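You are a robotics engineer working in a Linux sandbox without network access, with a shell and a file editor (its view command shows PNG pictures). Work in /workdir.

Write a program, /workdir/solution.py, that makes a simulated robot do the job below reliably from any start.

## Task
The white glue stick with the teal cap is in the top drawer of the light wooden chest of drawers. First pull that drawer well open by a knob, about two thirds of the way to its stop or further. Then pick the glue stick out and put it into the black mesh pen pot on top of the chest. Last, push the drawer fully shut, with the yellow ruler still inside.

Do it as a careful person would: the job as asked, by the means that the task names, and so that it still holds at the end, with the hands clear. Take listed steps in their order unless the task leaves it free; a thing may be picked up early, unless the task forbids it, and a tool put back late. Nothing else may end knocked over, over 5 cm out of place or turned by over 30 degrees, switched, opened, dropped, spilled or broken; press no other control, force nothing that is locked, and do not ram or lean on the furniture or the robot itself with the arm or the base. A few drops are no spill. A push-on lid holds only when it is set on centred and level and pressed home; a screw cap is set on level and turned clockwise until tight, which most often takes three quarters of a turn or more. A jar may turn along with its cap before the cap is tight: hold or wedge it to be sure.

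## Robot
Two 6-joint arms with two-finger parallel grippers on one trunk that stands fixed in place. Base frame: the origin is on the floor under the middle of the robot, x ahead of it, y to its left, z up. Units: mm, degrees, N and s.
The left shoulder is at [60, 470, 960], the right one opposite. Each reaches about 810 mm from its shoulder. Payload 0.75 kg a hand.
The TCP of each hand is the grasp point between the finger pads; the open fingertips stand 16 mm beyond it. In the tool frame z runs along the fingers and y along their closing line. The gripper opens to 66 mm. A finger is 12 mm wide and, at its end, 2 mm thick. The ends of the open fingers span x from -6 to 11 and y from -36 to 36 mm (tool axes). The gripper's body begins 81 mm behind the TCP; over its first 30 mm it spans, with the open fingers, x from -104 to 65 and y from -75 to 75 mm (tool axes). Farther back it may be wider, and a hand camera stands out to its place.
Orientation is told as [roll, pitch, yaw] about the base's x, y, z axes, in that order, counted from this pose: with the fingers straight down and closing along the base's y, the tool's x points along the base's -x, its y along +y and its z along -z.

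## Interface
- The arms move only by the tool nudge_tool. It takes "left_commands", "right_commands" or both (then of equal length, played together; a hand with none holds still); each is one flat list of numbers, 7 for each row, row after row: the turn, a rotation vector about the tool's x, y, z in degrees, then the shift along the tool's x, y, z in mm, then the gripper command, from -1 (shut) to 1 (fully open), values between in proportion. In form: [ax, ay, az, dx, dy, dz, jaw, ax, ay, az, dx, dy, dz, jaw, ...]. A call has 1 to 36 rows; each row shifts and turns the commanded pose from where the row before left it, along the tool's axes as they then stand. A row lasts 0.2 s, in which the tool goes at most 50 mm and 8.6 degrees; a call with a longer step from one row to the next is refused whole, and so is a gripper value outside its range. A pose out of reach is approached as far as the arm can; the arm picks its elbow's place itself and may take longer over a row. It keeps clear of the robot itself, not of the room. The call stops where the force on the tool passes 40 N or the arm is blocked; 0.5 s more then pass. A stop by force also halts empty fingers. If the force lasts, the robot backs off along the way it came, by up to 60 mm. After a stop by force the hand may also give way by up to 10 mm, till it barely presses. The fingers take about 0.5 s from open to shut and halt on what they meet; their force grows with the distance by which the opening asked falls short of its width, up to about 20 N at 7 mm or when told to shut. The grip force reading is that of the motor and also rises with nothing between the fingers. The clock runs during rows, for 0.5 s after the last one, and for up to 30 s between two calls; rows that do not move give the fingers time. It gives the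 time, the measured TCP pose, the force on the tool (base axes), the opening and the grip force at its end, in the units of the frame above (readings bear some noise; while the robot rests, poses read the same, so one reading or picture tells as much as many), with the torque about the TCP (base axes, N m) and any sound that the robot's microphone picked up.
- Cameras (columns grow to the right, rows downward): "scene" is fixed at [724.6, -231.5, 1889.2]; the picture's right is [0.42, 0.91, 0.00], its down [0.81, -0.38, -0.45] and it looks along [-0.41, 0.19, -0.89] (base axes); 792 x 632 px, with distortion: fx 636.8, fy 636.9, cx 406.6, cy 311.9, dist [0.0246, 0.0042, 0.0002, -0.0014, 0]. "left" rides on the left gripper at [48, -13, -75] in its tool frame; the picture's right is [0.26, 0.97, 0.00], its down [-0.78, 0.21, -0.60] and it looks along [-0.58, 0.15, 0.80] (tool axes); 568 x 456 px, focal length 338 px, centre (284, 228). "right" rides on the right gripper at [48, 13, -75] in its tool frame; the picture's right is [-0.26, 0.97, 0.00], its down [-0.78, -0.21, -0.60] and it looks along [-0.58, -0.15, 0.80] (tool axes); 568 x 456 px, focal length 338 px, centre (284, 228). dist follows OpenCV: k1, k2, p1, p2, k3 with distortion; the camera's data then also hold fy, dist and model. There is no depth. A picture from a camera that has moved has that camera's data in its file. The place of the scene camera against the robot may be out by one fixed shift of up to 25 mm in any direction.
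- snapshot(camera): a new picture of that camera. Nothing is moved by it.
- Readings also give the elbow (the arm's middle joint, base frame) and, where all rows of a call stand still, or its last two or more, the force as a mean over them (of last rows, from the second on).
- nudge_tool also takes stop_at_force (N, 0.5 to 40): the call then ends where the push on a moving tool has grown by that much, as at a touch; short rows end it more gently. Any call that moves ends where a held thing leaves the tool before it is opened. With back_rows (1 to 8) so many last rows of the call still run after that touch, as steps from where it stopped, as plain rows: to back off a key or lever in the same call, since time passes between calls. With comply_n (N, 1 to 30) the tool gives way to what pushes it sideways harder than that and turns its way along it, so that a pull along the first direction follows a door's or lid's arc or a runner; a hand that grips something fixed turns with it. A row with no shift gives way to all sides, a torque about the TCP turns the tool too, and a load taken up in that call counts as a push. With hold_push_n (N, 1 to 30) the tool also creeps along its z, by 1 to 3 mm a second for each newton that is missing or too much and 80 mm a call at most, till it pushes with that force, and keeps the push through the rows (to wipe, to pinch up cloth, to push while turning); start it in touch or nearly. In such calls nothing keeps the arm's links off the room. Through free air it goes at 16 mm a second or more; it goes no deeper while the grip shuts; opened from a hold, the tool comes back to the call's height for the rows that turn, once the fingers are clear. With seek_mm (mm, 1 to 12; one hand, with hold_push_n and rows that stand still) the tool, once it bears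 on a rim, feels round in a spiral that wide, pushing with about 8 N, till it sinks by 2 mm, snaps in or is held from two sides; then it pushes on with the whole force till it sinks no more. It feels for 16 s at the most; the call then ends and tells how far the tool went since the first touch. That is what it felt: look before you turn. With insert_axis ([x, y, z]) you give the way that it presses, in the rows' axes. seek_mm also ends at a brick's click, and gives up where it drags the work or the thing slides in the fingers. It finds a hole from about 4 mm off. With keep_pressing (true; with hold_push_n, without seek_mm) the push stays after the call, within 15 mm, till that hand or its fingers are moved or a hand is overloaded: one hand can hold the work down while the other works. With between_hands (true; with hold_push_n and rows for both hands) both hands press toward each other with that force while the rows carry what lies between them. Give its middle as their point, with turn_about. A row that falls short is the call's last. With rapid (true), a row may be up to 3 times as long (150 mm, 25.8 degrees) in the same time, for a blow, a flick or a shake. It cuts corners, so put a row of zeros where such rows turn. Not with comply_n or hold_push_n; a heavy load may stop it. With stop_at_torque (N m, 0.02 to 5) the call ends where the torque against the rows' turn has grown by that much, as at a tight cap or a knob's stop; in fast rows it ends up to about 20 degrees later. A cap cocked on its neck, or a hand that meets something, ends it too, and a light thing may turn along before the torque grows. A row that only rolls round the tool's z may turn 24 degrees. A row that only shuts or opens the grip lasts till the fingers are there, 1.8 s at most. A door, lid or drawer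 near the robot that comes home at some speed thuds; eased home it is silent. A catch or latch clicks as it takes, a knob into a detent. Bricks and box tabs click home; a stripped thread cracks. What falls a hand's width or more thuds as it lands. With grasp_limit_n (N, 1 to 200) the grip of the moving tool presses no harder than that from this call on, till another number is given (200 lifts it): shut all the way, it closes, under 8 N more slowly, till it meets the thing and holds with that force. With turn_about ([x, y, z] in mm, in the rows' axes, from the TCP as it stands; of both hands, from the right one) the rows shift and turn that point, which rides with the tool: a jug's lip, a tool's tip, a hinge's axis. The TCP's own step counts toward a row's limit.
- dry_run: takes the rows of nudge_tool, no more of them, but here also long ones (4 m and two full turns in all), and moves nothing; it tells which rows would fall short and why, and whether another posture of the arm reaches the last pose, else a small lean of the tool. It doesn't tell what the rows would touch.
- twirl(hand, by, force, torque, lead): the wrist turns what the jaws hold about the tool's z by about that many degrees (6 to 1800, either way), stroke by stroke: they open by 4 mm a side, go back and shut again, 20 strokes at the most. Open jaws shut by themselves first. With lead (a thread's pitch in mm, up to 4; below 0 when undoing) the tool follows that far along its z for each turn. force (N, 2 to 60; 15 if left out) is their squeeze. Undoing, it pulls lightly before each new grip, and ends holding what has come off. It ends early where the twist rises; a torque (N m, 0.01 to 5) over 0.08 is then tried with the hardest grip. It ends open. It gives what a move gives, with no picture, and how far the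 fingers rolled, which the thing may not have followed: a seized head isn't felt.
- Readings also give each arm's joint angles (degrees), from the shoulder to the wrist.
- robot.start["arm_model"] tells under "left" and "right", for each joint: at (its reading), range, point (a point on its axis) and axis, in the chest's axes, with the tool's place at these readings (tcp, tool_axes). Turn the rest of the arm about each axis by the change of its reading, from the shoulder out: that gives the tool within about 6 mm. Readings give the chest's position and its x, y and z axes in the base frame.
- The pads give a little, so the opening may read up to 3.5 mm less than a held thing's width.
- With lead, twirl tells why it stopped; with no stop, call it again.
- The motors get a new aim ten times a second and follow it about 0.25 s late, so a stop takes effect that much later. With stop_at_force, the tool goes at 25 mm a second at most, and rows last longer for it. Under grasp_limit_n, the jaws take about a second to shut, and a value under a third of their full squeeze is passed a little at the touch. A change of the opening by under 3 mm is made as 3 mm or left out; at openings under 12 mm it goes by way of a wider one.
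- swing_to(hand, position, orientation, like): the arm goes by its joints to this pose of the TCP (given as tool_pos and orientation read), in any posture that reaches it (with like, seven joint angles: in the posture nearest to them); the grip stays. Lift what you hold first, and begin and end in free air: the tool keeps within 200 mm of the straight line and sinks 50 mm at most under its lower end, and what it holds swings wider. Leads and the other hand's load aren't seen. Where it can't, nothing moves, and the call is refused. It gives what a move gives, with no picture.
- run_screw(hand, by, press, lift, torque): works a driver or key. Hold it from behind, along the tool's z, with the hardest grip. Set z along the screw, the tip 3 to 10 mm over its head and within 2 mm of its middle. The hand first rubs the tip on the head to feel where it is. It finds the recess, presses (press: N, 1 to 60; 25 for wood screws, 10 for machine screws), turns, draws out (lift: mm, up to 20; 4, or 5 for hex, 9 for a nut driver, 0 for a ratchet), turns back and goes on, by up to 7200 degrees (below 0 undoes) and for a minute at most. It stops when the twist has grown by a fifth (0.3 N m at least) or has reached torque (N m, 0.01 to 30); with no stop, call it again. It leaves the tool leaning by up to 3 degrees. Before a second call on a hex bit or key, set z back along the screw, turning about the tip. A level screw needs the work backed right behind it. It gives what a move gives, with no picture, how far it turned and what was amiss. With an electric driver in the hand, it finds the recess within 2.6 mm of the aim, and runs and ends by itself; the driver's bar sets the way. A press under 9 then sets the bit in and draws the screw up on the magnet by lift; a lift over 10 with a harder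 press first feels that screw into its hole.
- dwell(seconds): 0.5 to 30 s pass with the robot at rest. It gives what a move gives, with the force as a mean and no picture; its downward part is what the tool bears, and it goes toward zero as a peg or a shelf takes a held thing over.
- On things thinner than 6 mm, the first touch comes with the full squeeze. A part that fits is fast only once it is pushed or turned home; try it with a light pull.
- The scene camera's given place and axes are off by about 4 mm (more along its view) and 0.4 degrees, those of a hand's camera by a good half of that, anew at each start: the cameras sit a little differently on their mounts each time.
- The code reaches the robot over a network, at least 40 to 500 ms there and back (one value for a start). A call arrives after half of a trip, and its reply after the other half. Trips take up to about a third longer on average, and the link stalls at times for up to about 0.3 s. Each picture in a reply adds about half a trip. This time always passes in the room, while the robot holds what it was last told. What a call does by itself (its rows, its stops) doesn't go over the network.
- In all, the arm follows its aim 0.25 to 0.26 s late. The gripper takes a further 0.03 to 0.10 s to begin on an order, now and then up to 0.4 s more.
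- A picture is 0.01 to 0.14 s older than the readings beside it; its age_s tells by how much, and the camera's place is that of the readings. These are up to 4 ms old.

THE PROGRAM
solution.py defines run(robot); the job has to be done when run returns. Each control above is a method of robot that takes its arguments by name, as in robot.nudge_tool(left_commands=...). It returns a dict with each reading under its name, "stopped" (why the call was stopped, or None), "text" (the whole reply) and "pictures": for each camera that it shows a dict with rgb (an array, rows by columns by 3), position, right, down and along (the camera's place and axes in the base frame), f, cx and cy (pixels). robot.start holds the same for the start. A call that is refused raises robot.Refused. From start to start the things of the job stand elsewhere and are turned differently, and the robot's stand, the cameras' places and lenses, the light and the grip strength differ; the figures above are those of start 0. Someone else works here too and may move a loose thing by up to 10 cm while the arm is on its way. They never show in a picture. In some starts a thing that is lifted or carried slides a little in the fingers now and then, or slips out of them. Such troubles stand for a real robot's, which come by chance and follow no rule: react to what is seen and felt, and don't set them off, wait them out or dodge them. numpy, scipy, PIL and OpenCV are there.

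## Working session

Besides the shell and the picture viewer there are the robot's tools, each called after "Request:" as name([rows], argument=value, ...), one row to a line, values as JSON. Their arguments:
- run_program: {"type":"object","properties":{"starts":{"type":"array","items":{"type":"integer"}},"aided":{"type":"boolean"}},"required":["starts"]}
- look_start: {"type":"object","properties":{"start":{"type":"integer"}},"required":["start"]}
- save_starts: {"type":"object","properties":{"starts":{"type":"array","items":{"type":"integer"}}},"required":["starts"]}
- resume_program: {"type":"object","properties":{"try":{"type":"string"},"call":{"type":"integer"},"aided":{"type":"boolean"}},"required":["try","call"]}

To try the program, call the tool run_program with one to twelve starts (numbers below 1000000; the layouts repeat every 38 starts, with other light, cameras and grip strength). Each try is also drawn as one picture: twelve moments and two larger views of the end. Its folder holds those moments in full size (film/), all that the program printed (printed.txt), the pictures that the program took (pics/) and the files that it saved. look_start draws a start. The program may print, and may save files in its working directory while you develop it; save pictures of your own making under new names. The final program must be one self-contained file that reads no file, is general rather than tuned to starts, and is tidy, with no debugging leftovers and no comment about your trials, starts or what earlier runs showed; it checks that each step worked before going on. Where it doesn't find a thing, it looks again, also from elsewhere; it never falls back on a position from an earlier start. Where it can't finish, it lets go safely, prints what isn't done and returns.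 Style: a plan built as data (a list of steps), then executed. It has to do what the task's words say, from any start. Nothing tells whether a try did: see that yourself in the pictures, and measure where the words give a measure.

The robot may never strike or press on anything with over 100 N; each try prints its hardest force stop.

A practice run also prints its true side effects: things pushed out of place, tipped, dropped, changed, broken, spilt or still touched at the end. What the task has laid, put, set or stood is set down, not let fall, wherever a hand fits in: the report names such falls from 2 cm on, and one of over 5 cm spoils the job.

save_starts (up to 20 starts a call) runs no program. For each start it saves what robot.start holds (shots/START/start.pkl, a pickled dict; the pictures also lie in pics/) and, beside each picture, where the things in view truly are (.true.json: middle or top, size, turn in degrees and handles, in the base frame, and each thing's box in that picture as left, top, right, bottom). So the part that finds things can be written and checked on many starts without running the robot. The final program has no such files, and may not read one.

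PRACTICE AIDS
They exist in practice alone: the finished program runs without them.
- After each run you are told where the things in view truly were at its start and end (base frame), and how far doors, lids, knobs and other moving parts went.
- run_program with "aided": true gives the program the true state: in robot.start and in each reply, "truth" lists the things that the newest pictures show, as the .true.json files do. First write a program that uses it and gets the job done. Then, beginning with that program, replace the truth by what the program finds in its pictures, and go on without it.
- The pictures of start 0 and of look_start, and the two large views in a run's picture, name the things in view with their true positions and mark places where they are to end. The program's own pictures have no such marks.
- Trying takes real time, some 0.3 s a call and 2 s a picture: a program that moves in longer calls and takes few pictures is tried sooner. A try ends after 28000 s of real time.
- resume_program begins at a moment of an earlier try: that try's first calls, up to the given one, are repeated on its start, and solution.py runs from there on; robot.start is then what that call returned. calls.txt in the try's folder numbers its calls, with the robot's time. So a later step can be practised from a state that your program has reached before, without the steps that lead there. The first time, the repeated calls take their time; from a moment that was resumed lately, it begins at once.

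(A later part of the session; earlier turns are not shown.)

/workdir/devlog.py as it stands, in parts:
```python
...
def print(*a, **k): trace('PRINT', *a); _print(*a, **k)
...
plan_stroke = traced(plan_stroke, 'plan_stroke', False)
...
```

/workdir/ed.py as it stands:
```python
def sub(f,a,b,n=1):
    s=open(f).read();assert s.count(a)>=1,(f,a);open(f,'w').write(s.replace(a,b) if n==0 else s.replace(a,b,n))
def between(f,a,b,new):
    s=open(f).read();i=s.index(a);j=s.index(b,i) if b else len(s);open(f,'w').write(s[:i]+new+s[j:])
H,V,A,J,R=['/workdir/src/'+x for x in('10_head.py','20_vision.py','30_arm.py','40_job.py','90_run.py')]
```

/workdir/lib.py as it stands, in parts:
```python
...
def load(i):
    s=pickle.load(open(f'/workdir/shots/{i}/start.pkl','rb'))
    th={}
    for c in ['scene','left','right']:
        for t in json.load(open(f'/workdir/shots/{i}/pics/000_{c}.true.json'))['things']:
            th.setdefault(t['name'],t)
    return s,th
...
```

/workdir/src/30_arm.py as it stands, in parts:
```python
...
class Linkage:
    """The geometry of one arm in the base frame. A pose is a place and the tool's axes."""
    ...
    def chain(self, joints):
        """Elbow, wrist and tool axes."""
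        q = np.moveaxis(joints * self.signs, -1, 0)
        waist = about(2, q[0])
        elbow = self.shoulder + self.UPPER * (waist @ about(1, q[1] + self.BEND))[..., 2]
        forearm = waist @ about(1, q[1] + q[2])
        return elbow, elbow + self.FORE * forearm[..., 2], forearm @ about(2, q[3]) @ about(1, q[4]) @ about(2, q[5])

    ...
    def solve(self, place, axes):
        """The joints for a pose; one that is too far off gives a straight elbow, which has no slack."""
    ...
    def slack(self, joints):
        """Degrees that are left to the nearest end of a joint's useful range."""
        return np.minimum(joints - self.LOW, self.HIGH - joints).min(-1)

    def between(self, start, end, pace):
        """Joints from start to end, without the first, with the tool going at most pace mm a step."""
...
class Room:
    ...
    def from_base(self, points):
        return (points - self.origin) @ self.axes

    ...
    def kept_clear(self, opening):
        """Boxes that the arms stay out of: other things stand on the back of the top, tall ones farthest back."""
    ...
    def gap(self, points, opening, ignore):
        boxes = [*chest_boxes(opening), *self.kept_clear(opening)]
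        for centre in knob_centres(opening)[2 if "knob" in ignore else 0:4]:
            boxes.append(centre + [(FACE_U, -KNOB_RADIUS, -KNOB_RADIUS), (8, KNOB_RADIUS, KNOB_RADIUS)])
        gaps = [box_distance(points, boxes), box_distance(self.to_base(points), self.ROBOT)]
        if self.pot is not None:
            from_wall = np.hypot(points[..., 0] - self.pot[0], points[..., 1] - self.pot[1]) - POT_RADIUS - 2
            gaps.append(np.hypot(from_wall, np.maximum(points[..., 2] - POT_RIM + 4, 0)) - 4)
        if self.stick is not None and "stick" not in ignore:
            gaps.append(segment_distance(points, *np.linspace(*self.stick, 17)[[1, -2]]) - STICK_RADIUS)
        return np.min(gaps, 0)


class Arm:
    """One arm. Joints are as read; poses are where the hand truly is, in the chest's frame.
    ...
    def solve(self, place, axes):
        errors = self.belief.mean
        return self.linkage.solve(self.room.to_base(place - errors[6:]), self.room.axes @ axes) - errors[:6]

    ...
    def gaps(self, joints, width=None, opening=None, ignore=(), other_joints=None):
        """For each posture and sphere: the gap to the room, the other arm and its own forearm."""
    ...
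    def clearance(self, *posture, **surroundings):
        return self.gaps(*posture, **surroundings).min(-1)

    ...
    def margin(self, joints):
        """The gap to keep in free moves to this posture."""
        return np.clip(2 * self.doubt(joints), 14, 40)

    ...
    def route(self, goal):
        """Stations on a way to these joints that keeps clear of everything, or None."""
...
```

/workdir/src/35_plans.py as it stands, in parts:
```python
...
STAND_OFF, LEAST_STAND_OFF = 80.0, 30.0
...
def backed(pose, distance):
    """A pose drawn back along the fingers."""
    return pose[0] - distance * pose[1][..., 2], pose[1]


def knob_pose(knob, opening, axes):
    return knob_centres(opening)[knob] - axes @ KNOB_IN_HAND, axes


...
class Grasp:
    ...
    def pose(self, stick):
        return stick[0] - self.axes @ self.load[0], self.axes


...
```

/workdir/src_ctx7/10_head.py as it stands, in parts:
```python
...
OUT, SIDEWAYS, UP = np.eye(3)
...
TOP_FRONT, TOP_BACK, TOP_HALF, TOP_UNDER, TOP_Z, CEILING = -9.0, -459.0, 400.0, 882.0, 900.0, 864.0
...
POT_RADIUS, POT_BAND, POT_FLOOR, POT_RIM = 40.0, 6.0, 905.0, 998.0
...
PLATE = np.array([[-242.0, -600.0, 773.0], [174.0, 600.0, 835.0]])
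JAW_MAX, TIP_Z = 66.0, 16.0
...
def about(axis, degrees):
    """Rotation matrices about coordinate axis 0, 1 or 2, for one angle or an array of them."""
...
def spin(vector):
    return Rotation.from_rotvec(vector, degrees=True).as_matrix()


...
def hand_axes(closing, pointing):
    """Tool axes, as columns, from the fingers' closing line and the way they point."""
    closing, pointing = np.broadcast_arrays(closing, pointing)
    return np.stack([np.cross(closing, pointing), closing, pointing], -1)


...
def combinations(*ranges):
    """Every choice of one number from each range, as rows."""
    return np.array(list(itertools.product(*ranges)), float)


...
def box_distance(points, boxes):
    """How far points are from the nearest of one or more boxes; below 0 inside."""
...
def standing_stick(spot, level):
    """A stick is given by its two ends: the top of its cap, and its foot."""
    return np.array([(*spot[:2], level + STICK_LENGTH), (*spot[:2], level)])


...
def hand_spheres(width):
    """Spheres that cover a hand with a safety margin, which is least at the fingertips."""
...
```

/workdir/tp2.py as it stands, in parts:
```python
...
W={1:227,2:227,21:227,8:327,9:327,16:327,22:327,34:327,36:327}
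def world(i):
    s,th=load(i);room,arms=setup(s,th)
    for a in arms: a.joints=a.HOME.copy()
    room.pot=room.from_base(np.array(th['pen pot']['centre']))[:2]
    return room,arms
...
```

```bash
cd /workdir; cut -c1-230 runs/032_start1/trace.txt | head -70
```

```text
> find_chest []
  #0 look left scores [92. 92.] err [-1.1 -0.1  0.2  1.4  1.9  1.5 -9.9 -8.5  0.1] t 0.1+-1.0 true 0.0 jump [-12.5 -15.8   0.4] at [  84.9 -342.1 1185.5] doubt 3
  #0 look right scores [17. 17.] err [0. 0. 0. 0. 0. 0. 0. 0. 0.] t 0.1+-1.0 true 0.0 jump [0. 0. 0.] at [ 566.   157.6 1158.4] doubt 15
< find_chest None cpu 21.6
> find_pot []
  #1 scene t 0.1+-2.2 true 0.0
     pot True [-60.6 -46. ] true (array([-64. , -45.6, 949. ]), 0)
> pull_to [275.0]
> stroke [223.0]
< plan_stroke ['left', 0, [-6.4, -0.0, -7.7], 223.0] cpu 0.2
> grip_knob ['left', 0, [-6.4, -0.0, -7.7]]
  #2 l 6 at [  84.6 -341.9 1185.7] lag [ 0.3 -0.2 -0.2] q [ 49   5  60   0 116  49] off [ 0.1 -0.1  0.1 -0.2 -0.  -0. ] F [ 1 -1  0] w 66.0 0 T 25.3
  #3 l 16 at [  51.4 -199.6  854.8] lag [-1.2 -1.4 -5.2] q [ 60  40  79 -41  74 118] off [ 0.   0.5  0.4 -0.4 -0.3  0.1] F [1 3 5] w 66.0 0 T 29.2
  #4 look left scores [87. 88.] err [-0.7 -0.4  0.1  1.9  1.9  1.9 -9.6 -7.   0.6] t 0.5+-1.8 true 0.0 jump [4.8 1.5 1.8] at [  56.2 -198.1  856.7] doubt 2
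  #5 l 8 at [  21.2 -200.2  814.7] lag [-3.  -3.  -4.6] q [ 56  43  83 -44  68 119] off [-0.2  0.3  0.7 -0.6 -0.3  0.2] F [1 3 4] w 66.0 0 T 32.7
  #6 look left scores [52. 58.] err [-0.6 -0.4  0.1  2.   1.9  1.9 -9.1 -7.   0.8] t 1.8+-1.4 true 0.0 jump [ 1.6 -0.1  0.1] at [  22.8 -200.3  814.7] doubt 2
  #7 l 6 at [   0.6 -201.9  788.1] lag [-2.9 -2.5 -4.4] q [ 53  45  84 -47  64 120] off [-0.3  0.3  0.5 -0.3 -0.4  0. ] F [1 3 4] w 66.0 0 T 35.6
  #8 l 6 at [   0.1 -200.   787.9] lag [-2.3 -4.4 -4.1] q [ 53  46  84 -47  63 121] off [-0.2  0.3  0.5  0.1  0.1 -0. ] F [ 0 -3  4] w 31.0 33 T 37.7
> drag ['left', 223.0, np.int64(35)]
  #9 l 9 at [  25.4 -199.7  788.1] lag [22.3 -1.  -4.4] q [ 57  48  80 -45  68 122] off [ 2.3  0.2  0.   1.2 -0.3  0.7] F [-18 -14   3] w 31.0 33 T 40.1
  #10 l 9 at [  74.5 -199.8  788. ] lag [23.3 -2.2 -4.3] q [ 62  50  76 -43  73 124] off [ 2.3  0.2 -0.2  1.5 -0.5  0.6] F [-19 -17   5] w 31.0 33 T 42.5
  #11 l 9 at [ 121.6 -199.5  787.5] lag [26.1 -5.  -3.8] q [ 67  52  71 -41  77 126] off [ 2.6  0.4 -0.7  1.8  0.2  0.4] F [-21 -16   6] w 31.0 33 T 45.0
  #12 l 9 at [ 173.6 -199.6  787.7] lag [24.1 -7.4 -4. ] q [ 72  57  62 -38  84 126] off [ 2.4  0.  -0.   1.7 -0.5  0.6] F [-24 -20   6] w 31.0 33 T 47.4
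  #13 l 5 at [ 196.6 -199.6  787.5] lag [26.8 -9.9 -3.8] q [ 74  59  57 -37  87 126] off [ 2.7  0.1 -0.1  1.8 -0.2  0.8] F [-25 -18   7] w 31.0 33 T 49.1
  #14 l 4 at [ 203.3 -199.6  787.4] lag [ 28.1 -10.9  -3.7] q [ 75  60  56 -37  88 126] off [ 2.8  0.1 -0.2  2.  -0.1  0.9] F [-27 -16   5] w 31.0 33 T 50.5
  #15 l 4 at [ 210.5 -199.4  787.6] lag [ 29.  -11.5  -3.8] q [ 75  61  54 -37  89 126] off [ 2.9  0.1 -0.2  1.9 -0.1  0.9] F [-27 -18   7] w 31.0 33 T 51.9
  #16 l 4 at [ 216.9 -199.5  787.6] lag [ 30.5 -11.6  -3.8] q [ 76  61  52 -36  90 126] off [ 3.   0.4 -0.8  2.   0.2  1. ] F [-27 -20   7] w 31.0 33 T 53.4
  #17 l 4 at [ 217.3 -199.4  787.6] lag [ 38.1 -12.   -3.8] q [ 76  62  52 -36  90 126] off [ 3.7  1.4 -3.   2.2  1.4  0.8] F [-24 -17   7] w 31.0 33 T 54.8
  #18 l 4 at [ 217.5 -199.4  787.6] lag [ 45.9 -12.   -3.8] q [ 76  62  52 -36  90 126] off [ 4.3  2.8 -5.8  2.4  3.   0.5] F [-24 -14   6] w 31.0 33 T 56.3
  #19 l 4 at [ 217.7 -199.5  787.5] lag [ 53.7 -11.9  -3.7] q [ 76  62  52 -36  90 126] off [ 4.9  4.3 -8.9  2.6  4.7  0.2] F [-24 -12   6] w 31.0 33 T 57.7
< drag True cpu 0.0
  #20 l 6 at [ 212.3 -199.9  787.3] lag [5.4 0.3 0.2] q [ 76  59  57 -37  86 127] off [ 0.3  2.5 -4.9  0.6  4.  -0.5] F [25 15  1] w 31.0 33 T 59.6
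  #21 l 6 at [ 207.7 -199.7  786.1] lag [10.   0.1  1.4] q [ 75  59  57 -37  86 127] off [ 0.8  2.6 -5.3  0.5  4.2 -0.5] F [22 16  2] w 65.5 0 T 62.5
  #22 l 6 at [ 217.4 -202.6  808.7] lag [31.6 -4.4 -2. ] q [ 76  60  51 -36  93 124] off [ 2.9  4.2 -8.1  1.   4.8 -0.2] F [-14 -21   3] w 65.8 0 T 64.4
> withdraw []
  #23 l 9 at [ 253.5 -210.2  865.4] lag [32.  -1.2  8.7] q [ 80  60  40 -36 105 120] off [  2.6   7.3 -16.6  -0.6   8.2  -3.2] F [-10 -13  -2] w 65.8 0 T 67.0
  #24 l 4 at [ 256.3 -202.7  884.5] lag [27.  -2.2 -0.7] q [ 79  60  35 -36 107 118] off [  2.2  10.3 -20.5  -1.5   9.5  -4.5] F [-19 -25  -1] w 65.8 0 T 68.4
  #25 look left scores [112. 103.] err [ -0.6  -0.5   0.1   1.5   2.    2.2 -10.9  -7.7   0.9] t 210.5+-3.7 true 211.9 jump [-3.1 -0.2  1.8] at [ 253.2 -202.9  886.3] doubt 4
< stroke True cpu 3.8
> pull_to [275.0]
> stroke [215.5]
< plan_stroke ['right', 1, [-10.0, 0.0, 0.0], 215.5] cpu 0.2
> grip_knob ['right', 1, [-10.0, 0.0, 0.0]]
PRINT pull the drawer well open: there is no free way for the arm
> recover []
> withdraw []
> withdraw []
> pull_to [275.0]
> stroke [215.5]
< plan_stroke ['right', 1, [-10.0, 0.0, 0.0], 215.5] cpu 0.2
> grip_knob ['right', 1, [-10.0, 0.0, 0.0]]
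PRINT pull the drawer well open: there is no free way for the arm
> recover []
> withdraw []
> withdraw []
> pull_to [275.0]
> stroke [215.5]
< plan_stroke ['right', 1, [-10.0, 0.0, 0.0], 215.5] cpu 0.2
> grip_knob ['right', 1, [-10.0, 0.0, 0.0]]
PRINT pull the drawer well open: there is no free way for the arm
> recover []
> withdraw []
> withdraw []
> pull_to [275.0]
> stroke [215.5]
< plan_stroke ['right', 1, [-10.0, 0.0, 0.0], 215.5] cpu 0.2
> grip_knob ['right', 1, [-10.0, 0.0, 0.0]]
PRINT pull the drawer well open: there is no free way for the arm
> recover []
> withdraw []
```

```bash
cd /workdir; cut -c1-230 runs/032_start19/trace.txt | tail -70
```

```text
  #80 l 6 at [ 306.3 -216.7  805.1] lag [5.4 2.3 5.3] q [ 73  58  60 -57  68 -16] off [ 0.3 -0.5 -0.2 -0.2 -0.5  0.6] F [-11 -21   6] w 66.1 0 T 206.9
  #81 look left scores [36. 45.] err [ 1.2 -0.1  0.2 -3.5 -1.1 -1.1  3.9 -7.6  1.4] t 280.7+-1.5 true 279.1 jump [-0.3  0.2 -0.2] at [ 306.  -216.5  804.9] doubt 2
  #82 l 6 at [ 282.3 -198.1  786.8] lag [6.4 0.3 4. ] q [ 70  61  58 -58  65 -16] off [ 0.5 -0.4 -0.1  0.1 -0.1  0.4] F [3 5 3] w 66.1 0 T 209.8
  #83 l 2 at [ 282.9 -202.4  784.2] lag [ 7.8 -0.5  4.1] q [ 70  62  58 -58  66 -17] off [ 0.6 -0.5 -0.1  0.5 -0.1  0.4] F [-11 -21   6] w 66.1 0 T 210.7
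  #84 l 2 at [ 285.  -200.7  783.4] lag [ 7.6  4.  15.5] q [ 70  62  58 -58  65 -17] off [ 0.4 -1.4 -0.4  0.5 -0.2  0.5] F [ -4 -10   1] w 66.1 0 T 211.7
  #85 l 2 at [ 282.9 -201.   783.9] lag [ 6.5  4.8 22.5] q [ 70  62  58 -58  66 -17] off [ 0.4 -2.1 -0.4  0.3  0.3  0.5] F [ 1  3 -5] w 66.1 0 T 212.7
  #86 l 2 at [ 282.2 -200.9  784.6] lag [ 8.3  6.5 27.9] q [ 70  62  58 -58  66 -17] off [ 0.4 -2.6 -0.2  0.   0.1  0.7] F [-1  0 -6] w 66.1 0 T 213.7
  #87 l 6 at [ 282.1 -201.   785. ] lag [ 8.4  6.5 27.5] q [ 70  62  58 -58  66 -17] off [ 0.5 -2.5 -0.4  0.1  0.1  0.2] F [-3 -4 -2] w 30.4 33 T 215.7
> drag ['left', 14.8, np.int64(0)]
  #88 l 9 at [ 269.  -200.6  784.5] lag [-28.5  11.1  28. ] q [ 68  59  64 -60  61 -15] off [-2.8 -2.9  0.9 -1.4 -0.2  0.2] F [26 11 -2] w 30.4 33 T 218.2
  #89 l 9 at [ 216.3 -200.4  784. ] lag [-25.8  10.3  28.6] q [ 63  55  71 -63  56 -13] off [-2.7 -2.8  0.5 -1.3 -0.5  0.3] F [22  5  0] w 30.4 33 T 220.6
  #90 l 9 at [ 163.8 -200.3  783.8] lag [-23.2   8.1  28.7] q [ 57  53  76 -67  50 -13] off [-2.3 -2.8  0.4 -1.5 -0.2  0.8] F [19  7 -2] w 30.4 33 T 222.9
  #91 l 9 at [ 111.5 -200.2  783. ] lag [-20.9   5.7  29.5] q [ 52  52  79 -71  46 -12] off [-2.1 -3.1  0.7 -1.5 -0.6  1. ] F [16  9 -2] w 30.4 33 T 225.3
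  #92 l 9 at [  62.6 -200.4  782.9] lag [-22.1   3.8  29.6] q [ 46  51  81 -74  41 -13] off [-2.2 -3.   0.6 -1.6 -0.4  1.2] F [14 14 -4] w 30.1 34 T 227.7
  #93 l 5 at [  41.  -200.2  782.9] lag [-24.9   1.5  29.7] q [ 43  51  81 -76  39 -13] off [-2.3 -2.9  0.5 -1.3  0.   1. ] F [14 13 -7] w 30.1 33 T 229.2
  #94 l 4 at [  34.3 -200.4  783. ] lag [-26.2   0.8  29.5] q [ 42  51  81 -76  38 -13] off [-2.4 -2.9  0.6 -1.7  0.   1.3] F [14  9 -4] w 30.1 33 T 230.6
  #95 l 4 at [  26.5 -200.2  782.9] lag [-26.4   0.5  29.6] q [ 41  51  81 -77  37 -13] off [-2.4 -2.9  0.6 -1.5  0.1  1.2] F [13  8 -3] w 30.1 32 T 231.9
  #96 l 4 at [  19.5 -200.1  782.9] lag [-27.4   0.1  29.6] q [ 41  51  81 -77  36 -13] off [-2.5 -2.8  0.4 -1.3  0.2  0.9] F [14  9 -4] w 30.1 33 T 233.3
< drag False cpu 0.0
  #97 l 5 at [  19.5 -200.1  783. ] lag [-0.   0.  -0.1] q [ 41  50  81 -77  36 -13] off [ 0.   0.  -0.  -0.   0.1 -0. ] F [  3 -15  10] w 30.1 33 T 234.9
  #98 l 6 at [  16.2 -201.6  780.3] lag [3.3 1.5 2.6] q [ 40  51  81 -77  36 -14] off [ 0.3 -0.2 -0.   0.   0.1  0.5] F [  2 -16   6] w 66.1 0 T 236.8
  #99 l 6 at [  42.  -226.4  807. ] lag [ 3.4  3.  19.7] q [ 43  44  90 -77  39 -11] off [ 0.4 -2.3  0.5  0.   0.3  0.9] F [ -2  18 -10] w 66.1 0 T 238.6
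> withdraw []
  #100 l 5 at [  62.6 -243.7  829.7] lag [ 4.6  1.2 18.4] q [ 46  38  95 -76  41 -11] off [ 0.5 -2.3  0.7  0.2  0.2  0.8] F [ -1  18 -10] w 66.1 0 T 240.4
  #101 look left scores [67. 67.] err [ 1.  -0.1  0.1 -3.7 -0.8 -1.3  3.1 -8.4  1.4] t 14.2+-1.3 true 17.7 jump [-3.8 -1.   1.6] at [  58.8 -244.7  831.3] doubt 2
< stroke False cpu 4.1
> stroke [0.0]
PRINT push the drawer fully shut: no knob can be reached
> recover []
> withdraw []
> withdraw []
> stroke [0.0]
PRINT push the drawer fully shut: no knob can be reached
> recover []
> withdraw []
> withdraw []
> stroke [0.0]
PRINT push the drawer fully shut: no knob can be reached
> recover []
> withdraw []
> withdraw []
> stroke [0.0]
PRINT push the drawer fully shut: no knob can be reached
> recover []
> withdraw []
> withdraw []
> stroke [0.0]
PRINT push the drawer fully shut: no knob can be reached
> recover []
> withdraw []
> withdraw []
> stroke [0.0]
PRINT push the drawer fully shut: no knob can be reached
> recover []
> withdraw []
> withdraw []
> stroke [0.0]
PRINT push the drawer fully shut: no knob can be reached
> recover []
> withdraw []
> withdraw []
> stroke [0.0]
PRINT push the drawer fully shut: no knob can be reached
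> recover []
> withdraw []
> withdraw []
> give_up []
  #102 l 8 at [  20.7 -304.8  995.7] lag [ 1.2 -2.7 12.6] q [ 41  15  95 -46  52 -11] off [-0.  -1.9  0.5  0.4 -0.3  0.2] F [-1 14 -4] w 66.1 0 T 244.2
  #103 l 19 at [ -14.8 -625.6 1154.7] lag [ 4.3 -3.7  5.4] q [  0 -18  91   0 109   0] off [-0.1 -1.3  0.   0.3  0.3  0.2] F [-1  1 -8] w 66.1 0 T 248.6
PRINT Not done: push the drawer fully shut; take the hands clear
```

```bash
cd /workdir; export OMP_NUM_THREADS=1; cat > t80.py <<'E'
from tp2 import *
roll, lean = combinations(range(0, 360, 10), range(-55, 56, 5)).T
closing = about(0, roll)[..., 1]
all_axes = hand_axes(closing, spin(lean[:, None] * closing) @ -OUT)
for i in range(38):
    room,arms=world(i);room.holder=None;room.stick=standing_stick(room.pot,905)
    out=f'{i}'
    for arm,knob in itertools.product(arms,(0,1)):
        def ease(axes, opening):
            hold = knob_pose(knob, opening, axes)
            return np.min([arm.ease(backed(hold, back), JAW_MAX, opening, ["knob", "stick"]) for back in np.linspace(0, STAND_OFF, 5)], 0)
        e=np.minimum(ease(all_axes,0),ease(all_axes,30));e=np.minimum(e,3+arm.linkage.slack(arm.solve(*knob_pose(knob,-25,all_axes))))
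        k=e.argmax()
        if np.isfinite(e[k]):
            p=knob_pose(knob,0,all_axes[k]);q=arm.solve(*p)
            out+=f' | {arm.side[0]}{knob} {e[k]:.1f} n{(e>0).sum()} lean {lean[k]:.0f} sl {arm.linkage.slack(q):.0f}'
    try:
        pl=plan_stroke(arms,min(275,W.get(i,343)),0.);out+=f'  -> {pl[0].side[0]}{pl[1]} {pl[3]:.0f}'
    except Failure: out+=' FAIL'
    print(out)
E
python3 t80.py; grep -h "^< plan_stroke" runs/0*_start19/trace.txt runs/0*_start1/trace.txt | uniq | cut -c1-120
```

```text
0 | l0 8.8 n65 lean 45 sl 10  -> l0 14
1 | l0 10.4 n99 lean 55 sl 17  -> l0 0
2 | l0 8.8 n48 lean 45 sl 12 | r0 6.9 n115 lean 25 sl 8 | r1 -2.1 n0 lean -35 sl 1  -> r0 0
3 | l0 0.1 n1 lean -55 sl 10  -> r0 72
4 | l0 10.4 n167 lean 55 sl 11  -> l0 0
5 | l0 9.6 n165 lean 50 sl 11  -> l0 0
6 | l0 8.8 n150 lean 45 sl 15  -> l0 0
7 | l0 8.3 n27 lean -55 sl 10  -> l0 0
8 | l0 8.8 n60 lean 45 sl 10 | r0 -2.7 n0 lean 25 sl 0  -> r0 29
9 | l0 10.4 n129 lean 55 sl 13  -> l0 0
10 | l0 8.8 n81 lean 45 sl 10  -> l0 0
11 | l0 8.8 n73 lean 45 sl 10  -> l0 14
12 | l0 10.4 n162 lean 55 sl 13  -> l0 0
13 | l0 10.4 n161 lean 55 sl 18  -> l0 0
14 | l0 8.8 n78 lean 45 sl 10  -> l0 0
15 | l0 8.8 n81 lean 45 sl 10  -> l0 0
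16 | l0 8.8 n122 lean 45 sl 11  -> l0 14
17 | l0 3.2 n20 lean -50 sl 4  -> r0 72
18 | l0 1.4 n8 lean 45 sl 3  -> l0 0
19 | l0 1.3 n7 lean -40 sl 2  -> l0 14
20 | l0 8.3 n26 lean -55 sl 9  -> l0 0
21 | l0 10.4 n53 lean 55 sl 17 | r0 6.9 n115 lean 25 sl 8 | r1 -2.1 n0 lean -35 sl 1  -> r0 0
22 | l0 10.4 n129 lean 55 sl 13  -> l0 0
23 | l0 4.1 n11 lean -55 sl 4  -> l0 0
24 | l0 10.4 n162 lean 55 sl 13  -> l0 0
25 | l0 8.8 n71 lean 45 sl 10  -> l0 0
26 | l0 9.6 n160 lean 50 sl 12  -> l0 0
27 | l0 8.1 n70 lean 45 sl 9  -> l0 14
28 | r0 9.8 n406 lean 55 sl 10 | r1 10.4 n423 lean 55 sl 24  -> r1 0
29 | l0 10.4 n167 lean 55 sl 11  -> l0 0
30 | l0 1.7 n6 lean 45 sl 3  -> l0 14
31 | l0 4.1 n13 lean -55 sl 4  -> l0 0
32 | l0 8.3 n26 lean -55 sl 9  -> l0 0
33 | l0 7.7 n45 lean 40 sl 8  -> l0 0
34 | l0 10.4 n129 lean 55 sl 13  -> l0 0
35 | l0 10.4 n166 lean 55 sl 11  -> l0 0
36 | l0 5.2 n49 lean 45 sl 10 | r0 -2.7 n0 lean 25 sl 0  -> r0 29
37 | l0 8.8 n73 lean 45 sl 10  -> l0 14
< plan_stroke ['left', 0, array([-0.6,  0.4, -0.7]), np.float64(283.36565317250387)] cpu 0.4
< plan_stroke ['left', 0, array([-0.6,  0.4, -0.7]), np.float64(313.25785986292533)] cpu 0.4
< plan_stroke ['right', 1, array([-1.,  0.,  0.]), np.float64(343.0)] cpu 0.7
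< plan_stroke ['left', 0, [-8.2, 5.6, -1.0], 116.2] cpu 0.1
< plan_stroke ['left', 0, [-7.1, 4.5, -5.4], 275.0] cpu 0.2
< plan_stroke ['left', 0, [-6.4, 3.8, -6.6], 14.3] cpu 0.3
< plan_stroke ['left', 0, [-7.1, 7.0, -1.2], 0.0] cpu 0.0
< plan_stroke ['left', 0, [-8.2, 5.7, -0.0], 87.2] cpu 0.0
< plan_stroke ['left', 0, [-6.4, 3.8, -6.6], 275.0] cpu 0.2
< plan_stroke ['left', 0, [-6.4, 4.9, -5.9], 14.8] cpu 0.5
< plan_stroke ['left', 0, [-6.4, -0.0, -7.7], 223.0] cpu 0.1
< plan_stroke ['right', 1, [-10.0, 0.0, 0.0], 212.7] cpu 0.1
< plan_stroke ['left', 0, [-6.4, -0.0, -7.7], 223.0] cpu 0.2
< plan_stroke ['right', 1, [-10.0, 0.0, 0.0], 215.5] cpu 0.2
```

```bash
cd /workdir; export OMP_NUM_THREADS=1; cat > t81.py <<'E'
from tp2 import *
roll, lean = combinations(range(0, 360, 10), range(-70, 71, 5)).T
closing = about(0, roll)[..., 1]
all_axes = hand_axes(closing, spin(lean[:, None] * closing) @ -OUT)
s,th=load(0);print([(j['at'],j['range']) for j in s['arm_model']['left']['joints']] if 'joints' in s['arm_model']['left'] else s['arm_model']['left'])
for i in (3,17,18,19,30,23):
    room,arms=world(i);room.holder=None;room.stick=standing_stick(room.pot,905)
    arm=arms[0];print(i,room.origin,room.axes[:,0], room.from_base(arm.linkage.shoulder))
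    P=[backed(knob_pose(0,0,all_axes),b) for b in (0,40,80)]
    q=[arm.solve(*p) for p in P];sl=np.min([arm.linkage.slack(x) for x in q],0)
    g=np.min([arm.gaps(x,JAW_MAX,0,['knob','stick'],arm.HOME) for x in q],0)
    e=np.minimum(sl,g.min(1));loc,rad=hand_spheres(JAW_MAX)
    for k in np.argsort(-e)[:7]:
        j=g[k].argmin();print('  roll',roll[k],'lean',lean[k],'z',(all_axes[k][:,2]*10).round(1),'sl',sl[k].round(1),'cl',g[k].min().round(1),loc[j] if j<len(loc) else j-len(loc),q[0][k].round(),q[2][k].round())
E
python3 t81.py
```

```text
{'at': [49.63, 10.41, 0.0, 51.63, 0.13, 118.54, 49.67], 'range': [[-175.0, 175.0], [-104.0, 70.0], [0.0, 0.0], [2.0, 178.0], [-175.0, 175.0], [-105.0, 126.0], [-175.0, 175.0]], 'point': [[60.0, 470.0, -48.0], [60.0, 470.0, 0.0], [60.0, 470.0, 0.0], [133.0, 384.1, 284.3], [247.5, 249.5, 378.1], [304.7, 182.2, 425.0], [303.8, 182.9, 320.2]], 'axis': [[0.0, 0.0, -1.0], [0.7619, 0.6477, 0.0], [0.0, 0.0, 0.0], [0.7619, 0.6477, 0.0], [-0.5721, 0.6729, -0.4689], [0.7626, 0.6469, -0.002], [0.0081, -0.0063, 0.9999]], 'slides': [False, False, False, False, False, False, False], 'tcp': [303.1, 183.5, 225.2], 'tool_axes': [[-1.0, -0.0004, 0.0073], [-0.0003, 1.0, 0.0063], [-0.0073, 0.0063, -1.0]]}
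3 [732.5 -45.    0. ] [-0.7 -0.7  0. ] [ 111.4 -839.7  960. ]
  roll 50.0 lean -60.0 z [-5.   6.6 -5.6] sl 12.4 cl 0.1 [ 8.7 33.  16. ] [ 44.  54.  76. -91.  29.   0.] [ 49.  40.  94. -94.  33.   8.]
  roll 40.0 lean -55.0 z [-5.7  5.3 -6.3] sl 9.5 cl 0.1 [ 8.7 33.  16. ] [ 46.  56.  67. -68.  39. -27.] [ 51.  44.  82. -69.  42. -22.]
  roll 30.0 lean -50.0 z [-6.4  3.8 -6.6] sl 4.1 cl -0.0 [ 8.7 33.  16. ] [ 47.  62.  54. -56.  52. -45.] [ 53.  50.  67. -56.  56. -41.]
  roll 220.0 lean 40.0 z [-7.7  4.1 -4.9] sl 1.8 cl -0.4 [ -1.1 -33.   16. ] [ 49.  64.  56. -73.  56. 156.] [ 56.  54.  68. -72.  61. 161.]
  roll 210.0 lean 45.0 z [-7.1  3.5 -6.1] sl 2.0 cl -0.7 [ -98.   18. -113.] [ 48.  64.  51. -60.  57. 137.] [ 54.  53.  63. -59.  61. 141.]
  roll 30.0 lean -45.0 z [-7.1  3.5 -6.1] sl 1.1 cl -0.8 [ 8.7 33.  16. ] [ 48.  65.  50. -60.  57. -43.] [ 54.  54.  62. -59.  61. -39.]
  roll 40.0 lean -50.0 z [-6.4  4.9 -5.9] sl 7.0 cl -0.9 [ 8.7 33.  16. ] [ 47.  59.  63. -70.  45. -25.] [ 53.  47.  78. -70.  49. -20.]
17 [732.5 -45.    0. ] [-0.7 -0.7  0. ] [ 111.4 -839.7  960. ]
  roll 30.0 lean -50.0 z [-6.4  3.8 -6.6] sl 4.1 cl 3.2 [  8.7 -33.   16. ] [ 47.  62.  54. -56.  52. -45.] [ 53.  50.  67. -56.  56. -41.]
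  roll 80.0 lean -55.0 z [-5.7  8.1 -1.4] sl 4.4 cl 2.5 [  8.7 -35.   16. ] [  46.   62.   80. -133.   53.   57.] [  52.   53.   99. -131.   62.   63.]
  roll 40.0 lean -50.0 z [-6.4  4.9 -5.9] sl 7.0 cl 1.9 [  8.7 -33.   16. ] [ 47.  59.  63. -70.  45. -25.] [ 53.  47.  78. -70.  49. -20.]
  roll 250.0 lean 45.0 z [-7.1  6.6 -2.4] sl 4.0 cl 1.9 [-1.1 35.  16. ] [  48.   62.   73. -110.   52. -147.] [  56.   53.   89. -108.   59. -141.]
  roll 220.0 lean 40.0 z [-7.7  4.1 -4.9] sl 1.8 cl 2.6 [-1.1 33.  16. ] [ 49.  64.  56. -73.  56. 156.] [ 56.  54.  68. -72.  61. 161.]
  roll 40.0 lean -45.0 z [-7.1  4.5 -5.4] sl 4.1 cl 1.6 [  8.7 -33.   16. ] [ 48.  62.  59. -71.  51. -25.] [ 55.  51.  73. -71.  55. -19.]
  roll 50.0 lean -55.0 z [-5.7  6.3 -5.3] sl 10.5 cl 1.5 [  8.7 -33.   16. ] [ 46.  56.  74. -88.  36.  -1.] [ 51.  43.  90. -90.  40.   5.]
18 [768.  61.   0.] [-0.7 -0.7  0. ] [ 211.4 -789.8  960. ]
  roll 270.0 lean 45.0 z [-7.1  7.1 -0. ] sl 2.9 cl 1.4 [ -1.1 -33.   16. ] [  36.   63.   86. -140.   65. -110.] [  43.   58.  102. -135.   75. -104.]
  roll 90.0 lean -55.0 z [-5.7  8.2 -0. ] sl 4.3 cl 0.9 [ 10.6 -33.    8. ] [  33.   62.   90. -155.   64.   78.] [  37.   57.  108. -152.   76.   83.]
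  roll 190.0 lean 40.0 z [-7.7  1.1 -6.3] sl 2.1 cl 0.6 [-1.1 33.  16. ] [ 39.  64.  50. -56.  64. 114.] [ 45.  55.  58. -55.  70. 116.]
  roll 90.0 lean -60.0 z [-5.   8.7 -0. ] sl 4.8 cl 0.4 [ 54. -13. -81.] [  30.   61.   91. -163.   64.   82.] [  34.   56.  110. -161.   77.   85.]
  roll 270.0 lean 40.0 z [-7.7  6.4 -0. ] sl 1.7 cl 0.3 [-1.1 33.  16. ] [  38.   64.   82. -132.   66. -114.] [  45.   59.   98. -127.   75. -108.]
  roll 200.0 lean 45.0 z [-7.1  2.4 -6.6] sl 8.7 cl 0.1 [-1.1 33.  16. ] [ 37.  57.  63. -59.  52. 126.] [ 43.  47.  73. -57.  56. 129.]
  roll 190.0 lean 35.0 z [-8.2  1.  -5.6] sl 0.1 cl 0.2 [-1.1 33.  16. ] [ 40.  66.  49. -61.  67. 117.] [ 47.  58.  56. -59.  73. 120.]
19 [732.5  25.5   0. ] [-0.7 -0.7  0. ] [ 161.2 -789.8  960. ]
  roll 90.0 lean -40.0 z [-7.7  6.4 -0. ] sl 1.7 cl 1.3 [  8.7 -33.   16. ] [  44.   64.   82. -126.   69.   63.] [  53.   60.   96. -120.   77.   69.]
  roll 270.0 lean 40.0 z [-7.7  6.4 -0. ] sl 2.1 cl 1.2 [ -1.1 -33.   16. ] [  44.   64.   83. -126.   69. -116.] [  52.   60.   97. -120.   77. -110.]
  roll 270.0 lean 45.0 z [-7.1  7.1 -0. ] sl 3.4 cl 1.0 [ -1.1 -33.   16. ] [  42.   63.   87. -133.   68. -112.] [  50.   58.  102. -128.   77. -106.]
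  roll 90.0 lean -45.0 z [-7.1  7.1 -0. ] sl 3.1 cl 0.7 [  8.7 -33.   16. ] [  43.   63.   86. -133.   68.   68.] [  51.   58.  101. -127.   77.   74.]
  roll 270.0 lean 35.0 z [-8.2  5.7 -0. ] sl 0.6 cl 1.5 [  8.7 -33.   16. ] [  45.   65.   79. -120.   71. -120.] [  54.   61.   91. -113.   78. -115.]
  roll 90.0 lean -50.0 z [-6.4  7.7 -0. ] sl 4.2 cl 0.4 [  8.7 -33.   16. ] [  41.   62.   89. -140.   67.   72.] [  48.   57.  105. -135.   77.   78.]
  roll 90.0 lean -55.0 z [-5.7  8.2 -0. ] sl 5.0 cl 0.1 [  8.7 -33.   16. ] [  39.   61.   92. -148.   67.   76.] [  45.   56.  109. -144.   78.   81.]
30 [697. -10.   0.] [-0.7 -0.7  0. ] [ 111.  -789.8  960. ]
  roll 270.0 lean 40.0 z [-7.7  6.4 -0. ] sl 2.0 cl 1.8 [ -1.1 -33.   16. ] [  50.   64.   83. -120.   72. -118.] [  59.   60.   94. -114.   79. -113.]
  roll 270.0 lean 45.0 z [-7.1  7.1 -0. ] sl 3.4 cl 1.7 [ -1.1 -33.   16. ] [  49.   63.   87. -127.   70. -114.] [  57.   59.  100. -121.   79. -108.]
  roll 90.0 lean -40.0 z [-7.7  6.4 -0. ] sl 1.5 cl 1.5 [ 8.7 33.  16. ] [  50.   64.   82. -120.   72.   61.] [  59.   61.   93. -113.   79.   66.]
  roll 90.0 lean -45.0 z [-7.1  7.1 -0. ] sl 3.0 cl 1.1 [  8.7 -33.   16. ] [  49.   63.   86. -126.   70.   65.] [  58.   59.   99. -120.   78.   71.]
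  roll 90.0 lean -50.0 z [-6.4  7.7 -0. ] sl 4.2 cl 0.9 [  8.7 -33.   16. ] [  48.   62.   89. -134.   69.   70.] [  56.   58.  104. -128.   78.   75.]
  roll 90.0 lean -55.0 z [-5.7  8.2 -0. ] sl 5.2 cl 0.9 [  8.7 -33.   16. ] [  46.   61.   93. -141.   69.   74.] [  53.   57.  108. -136.   79.   79.]
  roll 90.0 lean -60.0 z [-5.   8.7 -0. ] sl 6.0 cl 0.4 [ 54. -13. -81.] [  44.   60.   95. -149.   68.   77.] [  50.   56.  111. -144.   80.   83.]
23 [768. -10.   0.] [-0.7 -0.7  0. ] [ 161.2 -840.   960. ]
  roll 80.0 lean -55.0 z [-5.7  8.1 -1.4] sl 4.1 cl 4.5 [ 10.6 -38.4   8. ] [  40.   62.   79. -139.   50.   60.] [  45.   53.   99. -138.   60.   66.]
  roll 250.0 lean 45.0 z [-7.1  6.6 -2.4] sl 4.0 cl 3.1 [-1.1 35.  16. ] [  43.   62.   73. -115.   49. -145.] [  50.   52.   91. -114.   56. -138.]
  roll 70.0 lean -55.0 z [-5.7  7.7 -2.8] sl 7.4 cl 2.8 [  8.7 -35.   16. ] [  40.   59.   79. -130.   41.   46.] [  45.   48.  100. -131.   49.   53.]
  roll 80.0 lean -50.0 z [-6.4  7.5 -1.3] sl 2.5 cl 4.2 [ 10.6 -38.4   8. ] [  41.   63.   76. -131.   52.   54.] [  48.   55.   95. -129.   62.   61.]
  roll 70.0 lean -50.0 z [-6.4  7.2 -2.6] sl 5.5 cl 1.7 [  8.7 -35.   16. ] [  42.   60.   76. -122.   45.   39.] [  48.   50.   95. -122.   53.   47.]
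  roll 250.0 lean 40.0 z [-7.7  6.  -2.2] sl 1.5 cl 2.1 [-1.1 35.  16. ] [  44.   64.   68. -109.   53. -151.] [  51.   55.   85. -107.   60. -144.]
  roll 260.0 lean 45.0 z [-7.1  7.  -1.2] sl 1.2 cl 5.2 [-4.1 38.4  8. ] [  43.   65.   73. -124.   55. -131.] [  50.   57.   91. -122.   64. -124.]
```

```bash
cd /workdir; export OMP_NUM_THREADS=1; python3 - <<'E'
from ed import *
sub(A,'''            gaps.append(np.hypot(from_wall, np.maximum(points[..., 2] - POT_RIM + 4, 0)) - 4)
''','''            gaps.append(np.hypot(from_wall, points[..., 2] - np.clip(points[..., 2], TOP_Z, POT_RIM - 4)) - 4)
''')
E
python3 t80.py | cut -c1-130
```

```text
0 | l0 8.8 n68 lean 45 sl 10  -> l0 14
1 | l0 10.4 n99 lean 55 sl 17  -> l0 0
2 | l0 8.8 n48 lean 45 sl 12 | r0 6.9 n115 lean 25 sl 8 | r1 -2.1 n0 lean -35 sl 1  -> r0 0
3 | l0 8.3 n23 lean -55 sl 10  -> r0 72
4 | l0 10.4 n167 lean 55 sl 11  -> l0 0
5 | l0 9.6 n165 lean 50 sl 11  -> l0 0
6 | l0 8.8 n160 lean 45 sl 10  -> l0 0
7 | l0 8.3 n27 lean -55 sl 10  -> l0 0
8 | l0 8.8 n60 lean 45 sl 10 | r0 -2.7 n0 lean 25 sl 0  -> r0 29
9 | l0 10.4 n129 lean 55 sl 13  -> l0 0
10 | l0 8.8 n81 lean 45 sl 10  -> l0 0
11 | l0 8.8 n73 lean 45 sl 10  -> l0 14
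12 | l0 10.4 n162 lean 55 sl 13  -> l0 0
13 | l0 10.4 n161 lean 55 sl 18  -> l0 0
14 | l0 8.8 n78 lean 45 sl 10  -> l0 0
15 | l0 8.8 n81 lean 45 sl 10  -> l0 0
16 | l0 8.8 n122 lean 45 sl 11  -> l0 14
17 | l0 8.3 n23 lean -55 sl 10  -> r0 72
18 | l0 8.8 n76 lean 45 sl 10  -> l0 0
19 | l0 8.8 n79 lean 45 sl 10  -> l0 0
20 | l0 8.3 n26 lean -55 sl 9  -> l0 0
21 | l0 10.4 n53 lean 55 sl 17 | r0 6.9 n115 lean 25 sl 8 | r1 -2.1 n0 lean -35 sl 1  -> r0 0
22 | l0 10.4 n129 lean 55 sl 13  -> l0 0
23 | l0 8.3 n26 lean -55 sl 10  -> l0 0
24 | l0 10.4 n162 lean 55 sl 13  -> l0 0
25 | l0 8.8 n75 lean 45 sl 10  -> l0 0
26 | l0 9.6 n160 lean 50 sl 12  -> l0 0
27 | l0 8.8 n70 lean 45 sl 10  -> l0 14
28 | r0 9.8 n406 lean 55 sl 10 | r1 10.4 n423 lean 55 sl 24  -> r1 0
29 | l0 10.4 n167 lean 55 sl 11  -> l0 0
30 | l0 8.8 n71 lean 45 sl 10  -> l0 14
31 | l0 8.3 n26 lean -55 sl 10  -> l0 0
32 | l0 8.3 n26 lean -55 sl 9  -> l0 0
33 | l0 8.8 n75 lean 45 sl 10  -> l0 0
34 | l0 10.4 n129 lean 55 sl 13  -> l0 0
35 | l0 10.4 n166 lean 55 sl 11  -> l0 0
36 | l0 8.8 n59 lean 45 sl 10 | r0 -2.7 n0 lean 25 sl 0  -> r0 29
37 | l0 8.8 n73 lean 45 sl 10  -> l0 14
```

View /workdir/runs/032_start1/film.png

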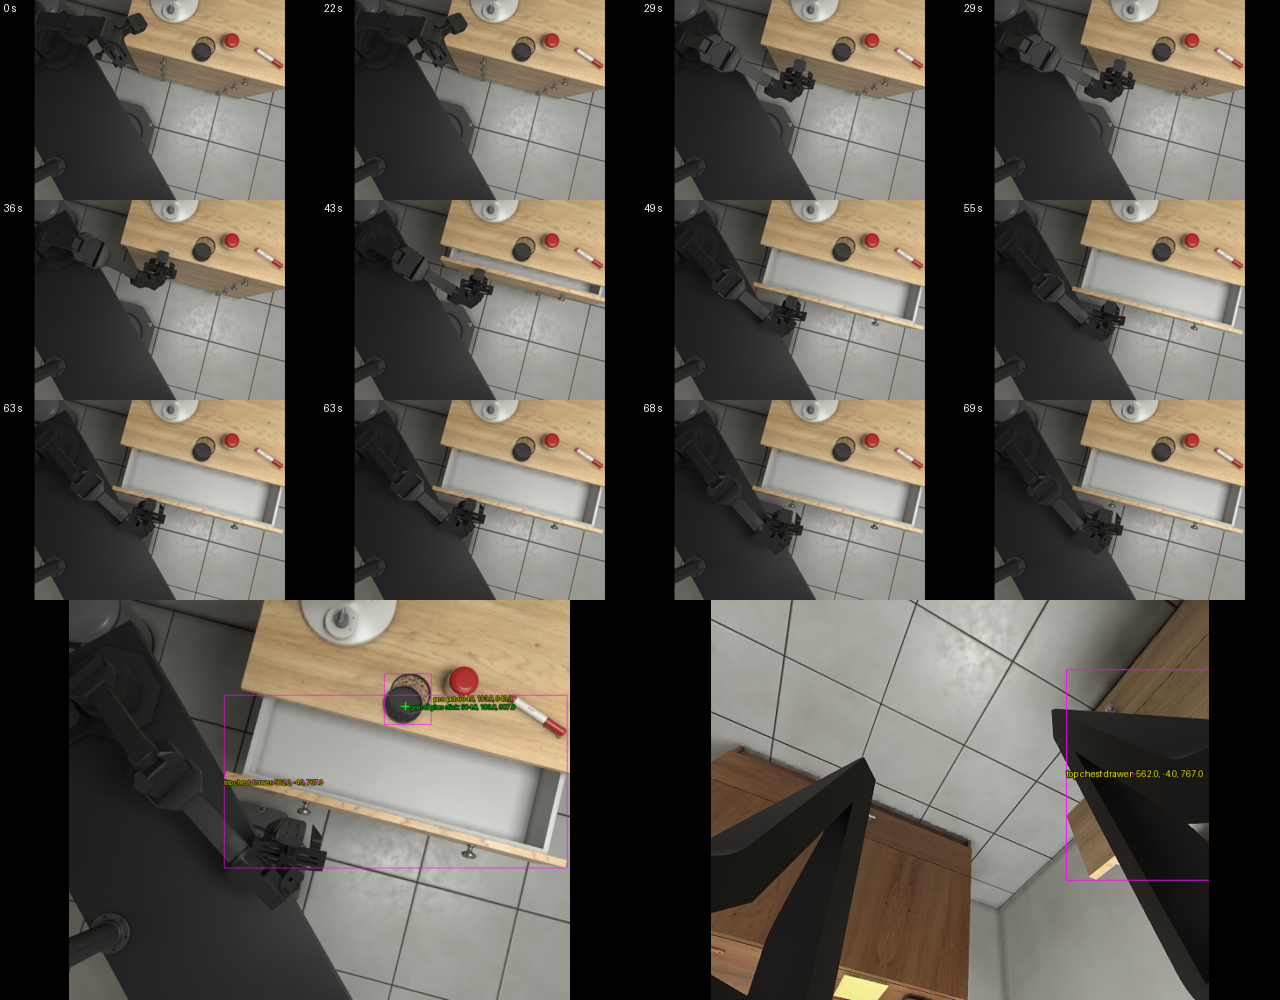

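```bash
cd /workdir; export OMP_NUM_THREADS=1; cat > t82.py <<'E'
from tp2 import *
L=Linkage('left');Rr=Linkage('right')
for q in ([75,60,56,-37,88,126],[76,61,52,-36,90,126],[76,60,51,-36,93,124],[80,60,40,-36,105,120],[79,60,35,-36,107,118]):
    q=np.array(q,float);e,w,a=L.chain(q);print(q,'elbow',e,'wrist',w,'tcp',L.pose(q)[0])
print(Rr.chain(Arm.HOME)[:2],Rr.pose(Arm.HOME)[0])
E
python3 t82.py; tail -8 runs/032_start1/calls.txt | cut -c1-300; grep -c . runs/032_start1/printed.txt; grep -E "^  #[0-9]+ l" runs/008_start1/trace.txt runs/0*_start1/trace.txt 2>/dev/null | grep -v 032_ | sed -n '10,24p' | cut -c1-200
```

```text
[ 75.  60.  56. -37.  88. 126.] elbow [ 135.   190.1 1058. ] wrist [204.8 -70.3 926.5] tcp [304.3  22.2 780.2]
[ 76.  61.  52. -36.  90. 126.] elbow [ 130.5  187.2 1053. ] wrist [197.3 -80.7 935.7] tcp [295.9   8.9 787. ]
[ 76.  60.  51. -36.  93. 124.] elbow [ 130.1  188.8 1058. ] wrist [197.9 -82.9 950.5] tcp [295.2  11.  803.6]
[ 80.  60.  40. -36. 105. 120.] elbow [ 110.3  184.6 1058. ] wrist [ 161.6 -106.3 1005.9] tcp [259.7  -9.8 861.2]
[ 79.  60.  35. -36. 107. 118.] elbow [ 115.3  185.6 1058. ] wrist [ 172.3 -107.8 1031.9] tcp [268.8 -16.1 883.1]
(array([  17.5, -470. , 1262.9]), array([ 302. , -470. , 1358.1])) [ 300.6 -470.  1158.4]
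18 56.3 s nudge_tool
19 57.7 s nudge_tool
20 59.6 s nudge_tool
21 62.5 s nudge_tool
22 64.4 s nudge_tool
23 67.0 s nudge_tool
24 68.4 s nudge_tool
25 68.5 s snapshot
10
runs/019_start1/trace.txt:  #9 l 9 at [  23.  -200.4  788.1] lag [23.  0. -4.] q [ 57  48  80 -46  69 122] F [-17 -16   4] w 31.5 33 T 48.6
runs/019_start1/trace.txt:  #10 l 9 at [  72.5 -200.   787.9] lag [23.4 -1.6 -3.8] q [ 62  50  76 -43  74 124] F [-16  -8   6] w 31.5 33 T 51.1
runs/019_start1/trace.txt:  #11 l 9 at [ 121.3 -200.   787.8] lag [24.7 -4.2 -3.8] q [ 67  53  70 -41  78 126] F [-22 -17   4] w 31.5 33 T 53.5
runs/019_start1/trace.txt:  #12 l 9 at [ 171.1 -199.5  787.6] lag [24.8 -7.3 -3.5] q [ 72  57  62 -38  84 126] F [-24 -17   4] w 31.5 33 T 56.0
runs/019_start1/trace.txt:  #13 l 6 at [ 196.5 -199.2  787.4] lag [ 28.  -10.   -3.4] q [ 75  59  56 -37  88 127] F [-26 -13   5] w 31.2 33 T 57.8
runs/019_start1/trace.txt:  #14 l 4 at [ 204.1 -199.3  787.6] lag [ 28.4 -11.   -3.6] q [ 75  60  55 -37  89 127] F [-27 -15   3] w 31.2 33 T 59.3
runs/019_start1/trace.txt:  #15 l 4 at [ 211.4 -199.2  787.5] lag [ 29.1 -11.5  -3.4] q [ 76  61  52 -37  90 127] F [-27 -17   4] w 31.5 33 T 60.7
runs/019_start1/trace.txt:  #16 l 4 at [ 211.8 -199.2  787.5] lag [ 36.7 -11.7  -3.4] q [ 76  61  52 -37  90 127] F [-26 -16   4] w 31.5 33 T 62.1
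runs/019_start1/trace.txt:  #17 l 4 at [ 212.1 -199.2  787.5] lag [ 44.4 -11.8  -3.4] q [ 76  62  52 -37  90 127] F [-24 -13   5] w 31.5 33 T 63.6
runs/019_start1/trace.txt:  #18 l 4 at [ 212.3 -199.2  787.6] lag [ 52.2 -11.8  -3.5] q [ 76  62  52 -37  91 127] F [-24 -11   4] w 31.5 33 T 65.0
runs/019_start1/trace.txt:  #19 l 6 at [ 208.4 -199.9  787.2] lag [3.9 0.7 0.4] q [ 76  59  57 -37  87 127] F [25 22  0] w 31.2 33 T 66.9
runs/019_start1/trace.txt:  #20 l 4 at [ 208.4 -199.7  787.2] lag [3.9 0.6 0.4] q [ 76  59  57 -37  87 127] F [ 1  1 -1] w 66.0 0 T 69.3
runs/019_start1/trace.txt:  #21 l 10 at [ 237.  -206.1  832.9] lag [29.5 -2.4 -0.2] q [ 78  60  46 -36  99 123] F [-17 -23   2] w 66.0 0 T 72.0
runs/019_start1/trace.txt:  #22 look left scores [53. 55.] err [ -0.7  -0.5   0.2   2.1   2.    2.6 -11.8  -9.9   1.2] t 207.7+-4.2 true 209.4 jump [ 0.5 -2.6  1.7] at [ 237.5 -208.7  834.5] doubt 4
runs/019_start1/trace.txt:  #23 l 23 at [ -71.5 -350.1 1249.7] lag [27.9 -8.7  5.4] q [ 30 -12  73 -12  85  67] F [-1 11 13] w 66.0 0 T 79.2
```

```bash
cd /workdir; export OMP_NUM_THREADS=1; cat > t82.py <<'E'
from tp2 import *
L=Linkage('left');loc,rad=hand_spheres(31.)
for q in ([74,59,57,-37,87,126],[75,60,56,-37,88,126],[76,61,52,-36,90,126],[76,61.5,51.5,-36,90,126]):
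    q=np.array(q,float);p,a=L.pose(q);c=p+loc@a.T;g=box_distance(c,PLATE)-rad;k=g.argmin();print(q,g[k],loc[k],c[k])
room,arms=world(1);room.opening=210
a=arms[0];a.joints=np.array([79,60,35,-36,107,118.]);a.belief.mean[:]=[ -0.6 , -0.5 ,  0.1 ,  1.5  , 2. ,   2.2, -10.9 , -7.7  , 0.9];a.belief.cov/=30;a.joints_at_look=a.joints
print(a.clearance(a.joints),a.margin(a.HOME),a.clearance(a.HOME),a.route(a.HOME))
path=a.linkage.between(a.joints,a.HOME,30);g=a.gaps(path);print(g.min(1),g.argmin(1)-len(loc))
print(room.pot,room.kept_clear(210))
E
python3 t82.py; grep -n "out of reach\|clear of\|itself" runs/032_start1/*.txt | head
```

```text
[ 74.  59.  57. -37.  87. 126.] 22.666412353515625 [ 22.  70. -86.] [210.7  26.7 833.1]
[ 75.  60.  56. -37.  88. 126.] 14.560348510742188 [ 22.  70. -86.] [202.6  23.8 829.4]
[ 76.  61.  52. -36.  90. 126.] 6.224739074707031 [ 22.  70. -86.] [194.2  10.9 836.2]
[ 76.   61.5  51.5 -36.   90.  126. ] 6.3800201416015625 [ 22.  70. -86.] [194.4  10.2 833.7]
41.69932556152344 14.0 10.418609619140625 [[ 11.4 -28.3  66.8  -0.2 111.5  13. ]
 [  0.  -19.3  90.8   0.  108.9   0. ]]
[ 22.4  21.2  35.5  45.4  48.3  52.7  58.4  65.1  72.5  80.1  67.5  44.8  23.8   4.8 -12.3 -27.2 -40.1 -50.8 -59.3 -65.6 -51.4 -51.5 -43.1 -24.7  -6.8  10.4] [-102 -100 -100    6    6    6    6    6    6    6  -14  -14  -14  -14  -14  -14  -14  -14  -14  -14  -14  -15  -15  -15  -15  -15]
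[-64.  -45.6] [[[-459. -420.  900.]
  [-160.  400. 1330.]]

 [[-459. -400.  900.]
  [-100.  400.  965.]]

 [[-420. -359.  730.]
  [ 169.  359.  846.]]]
```

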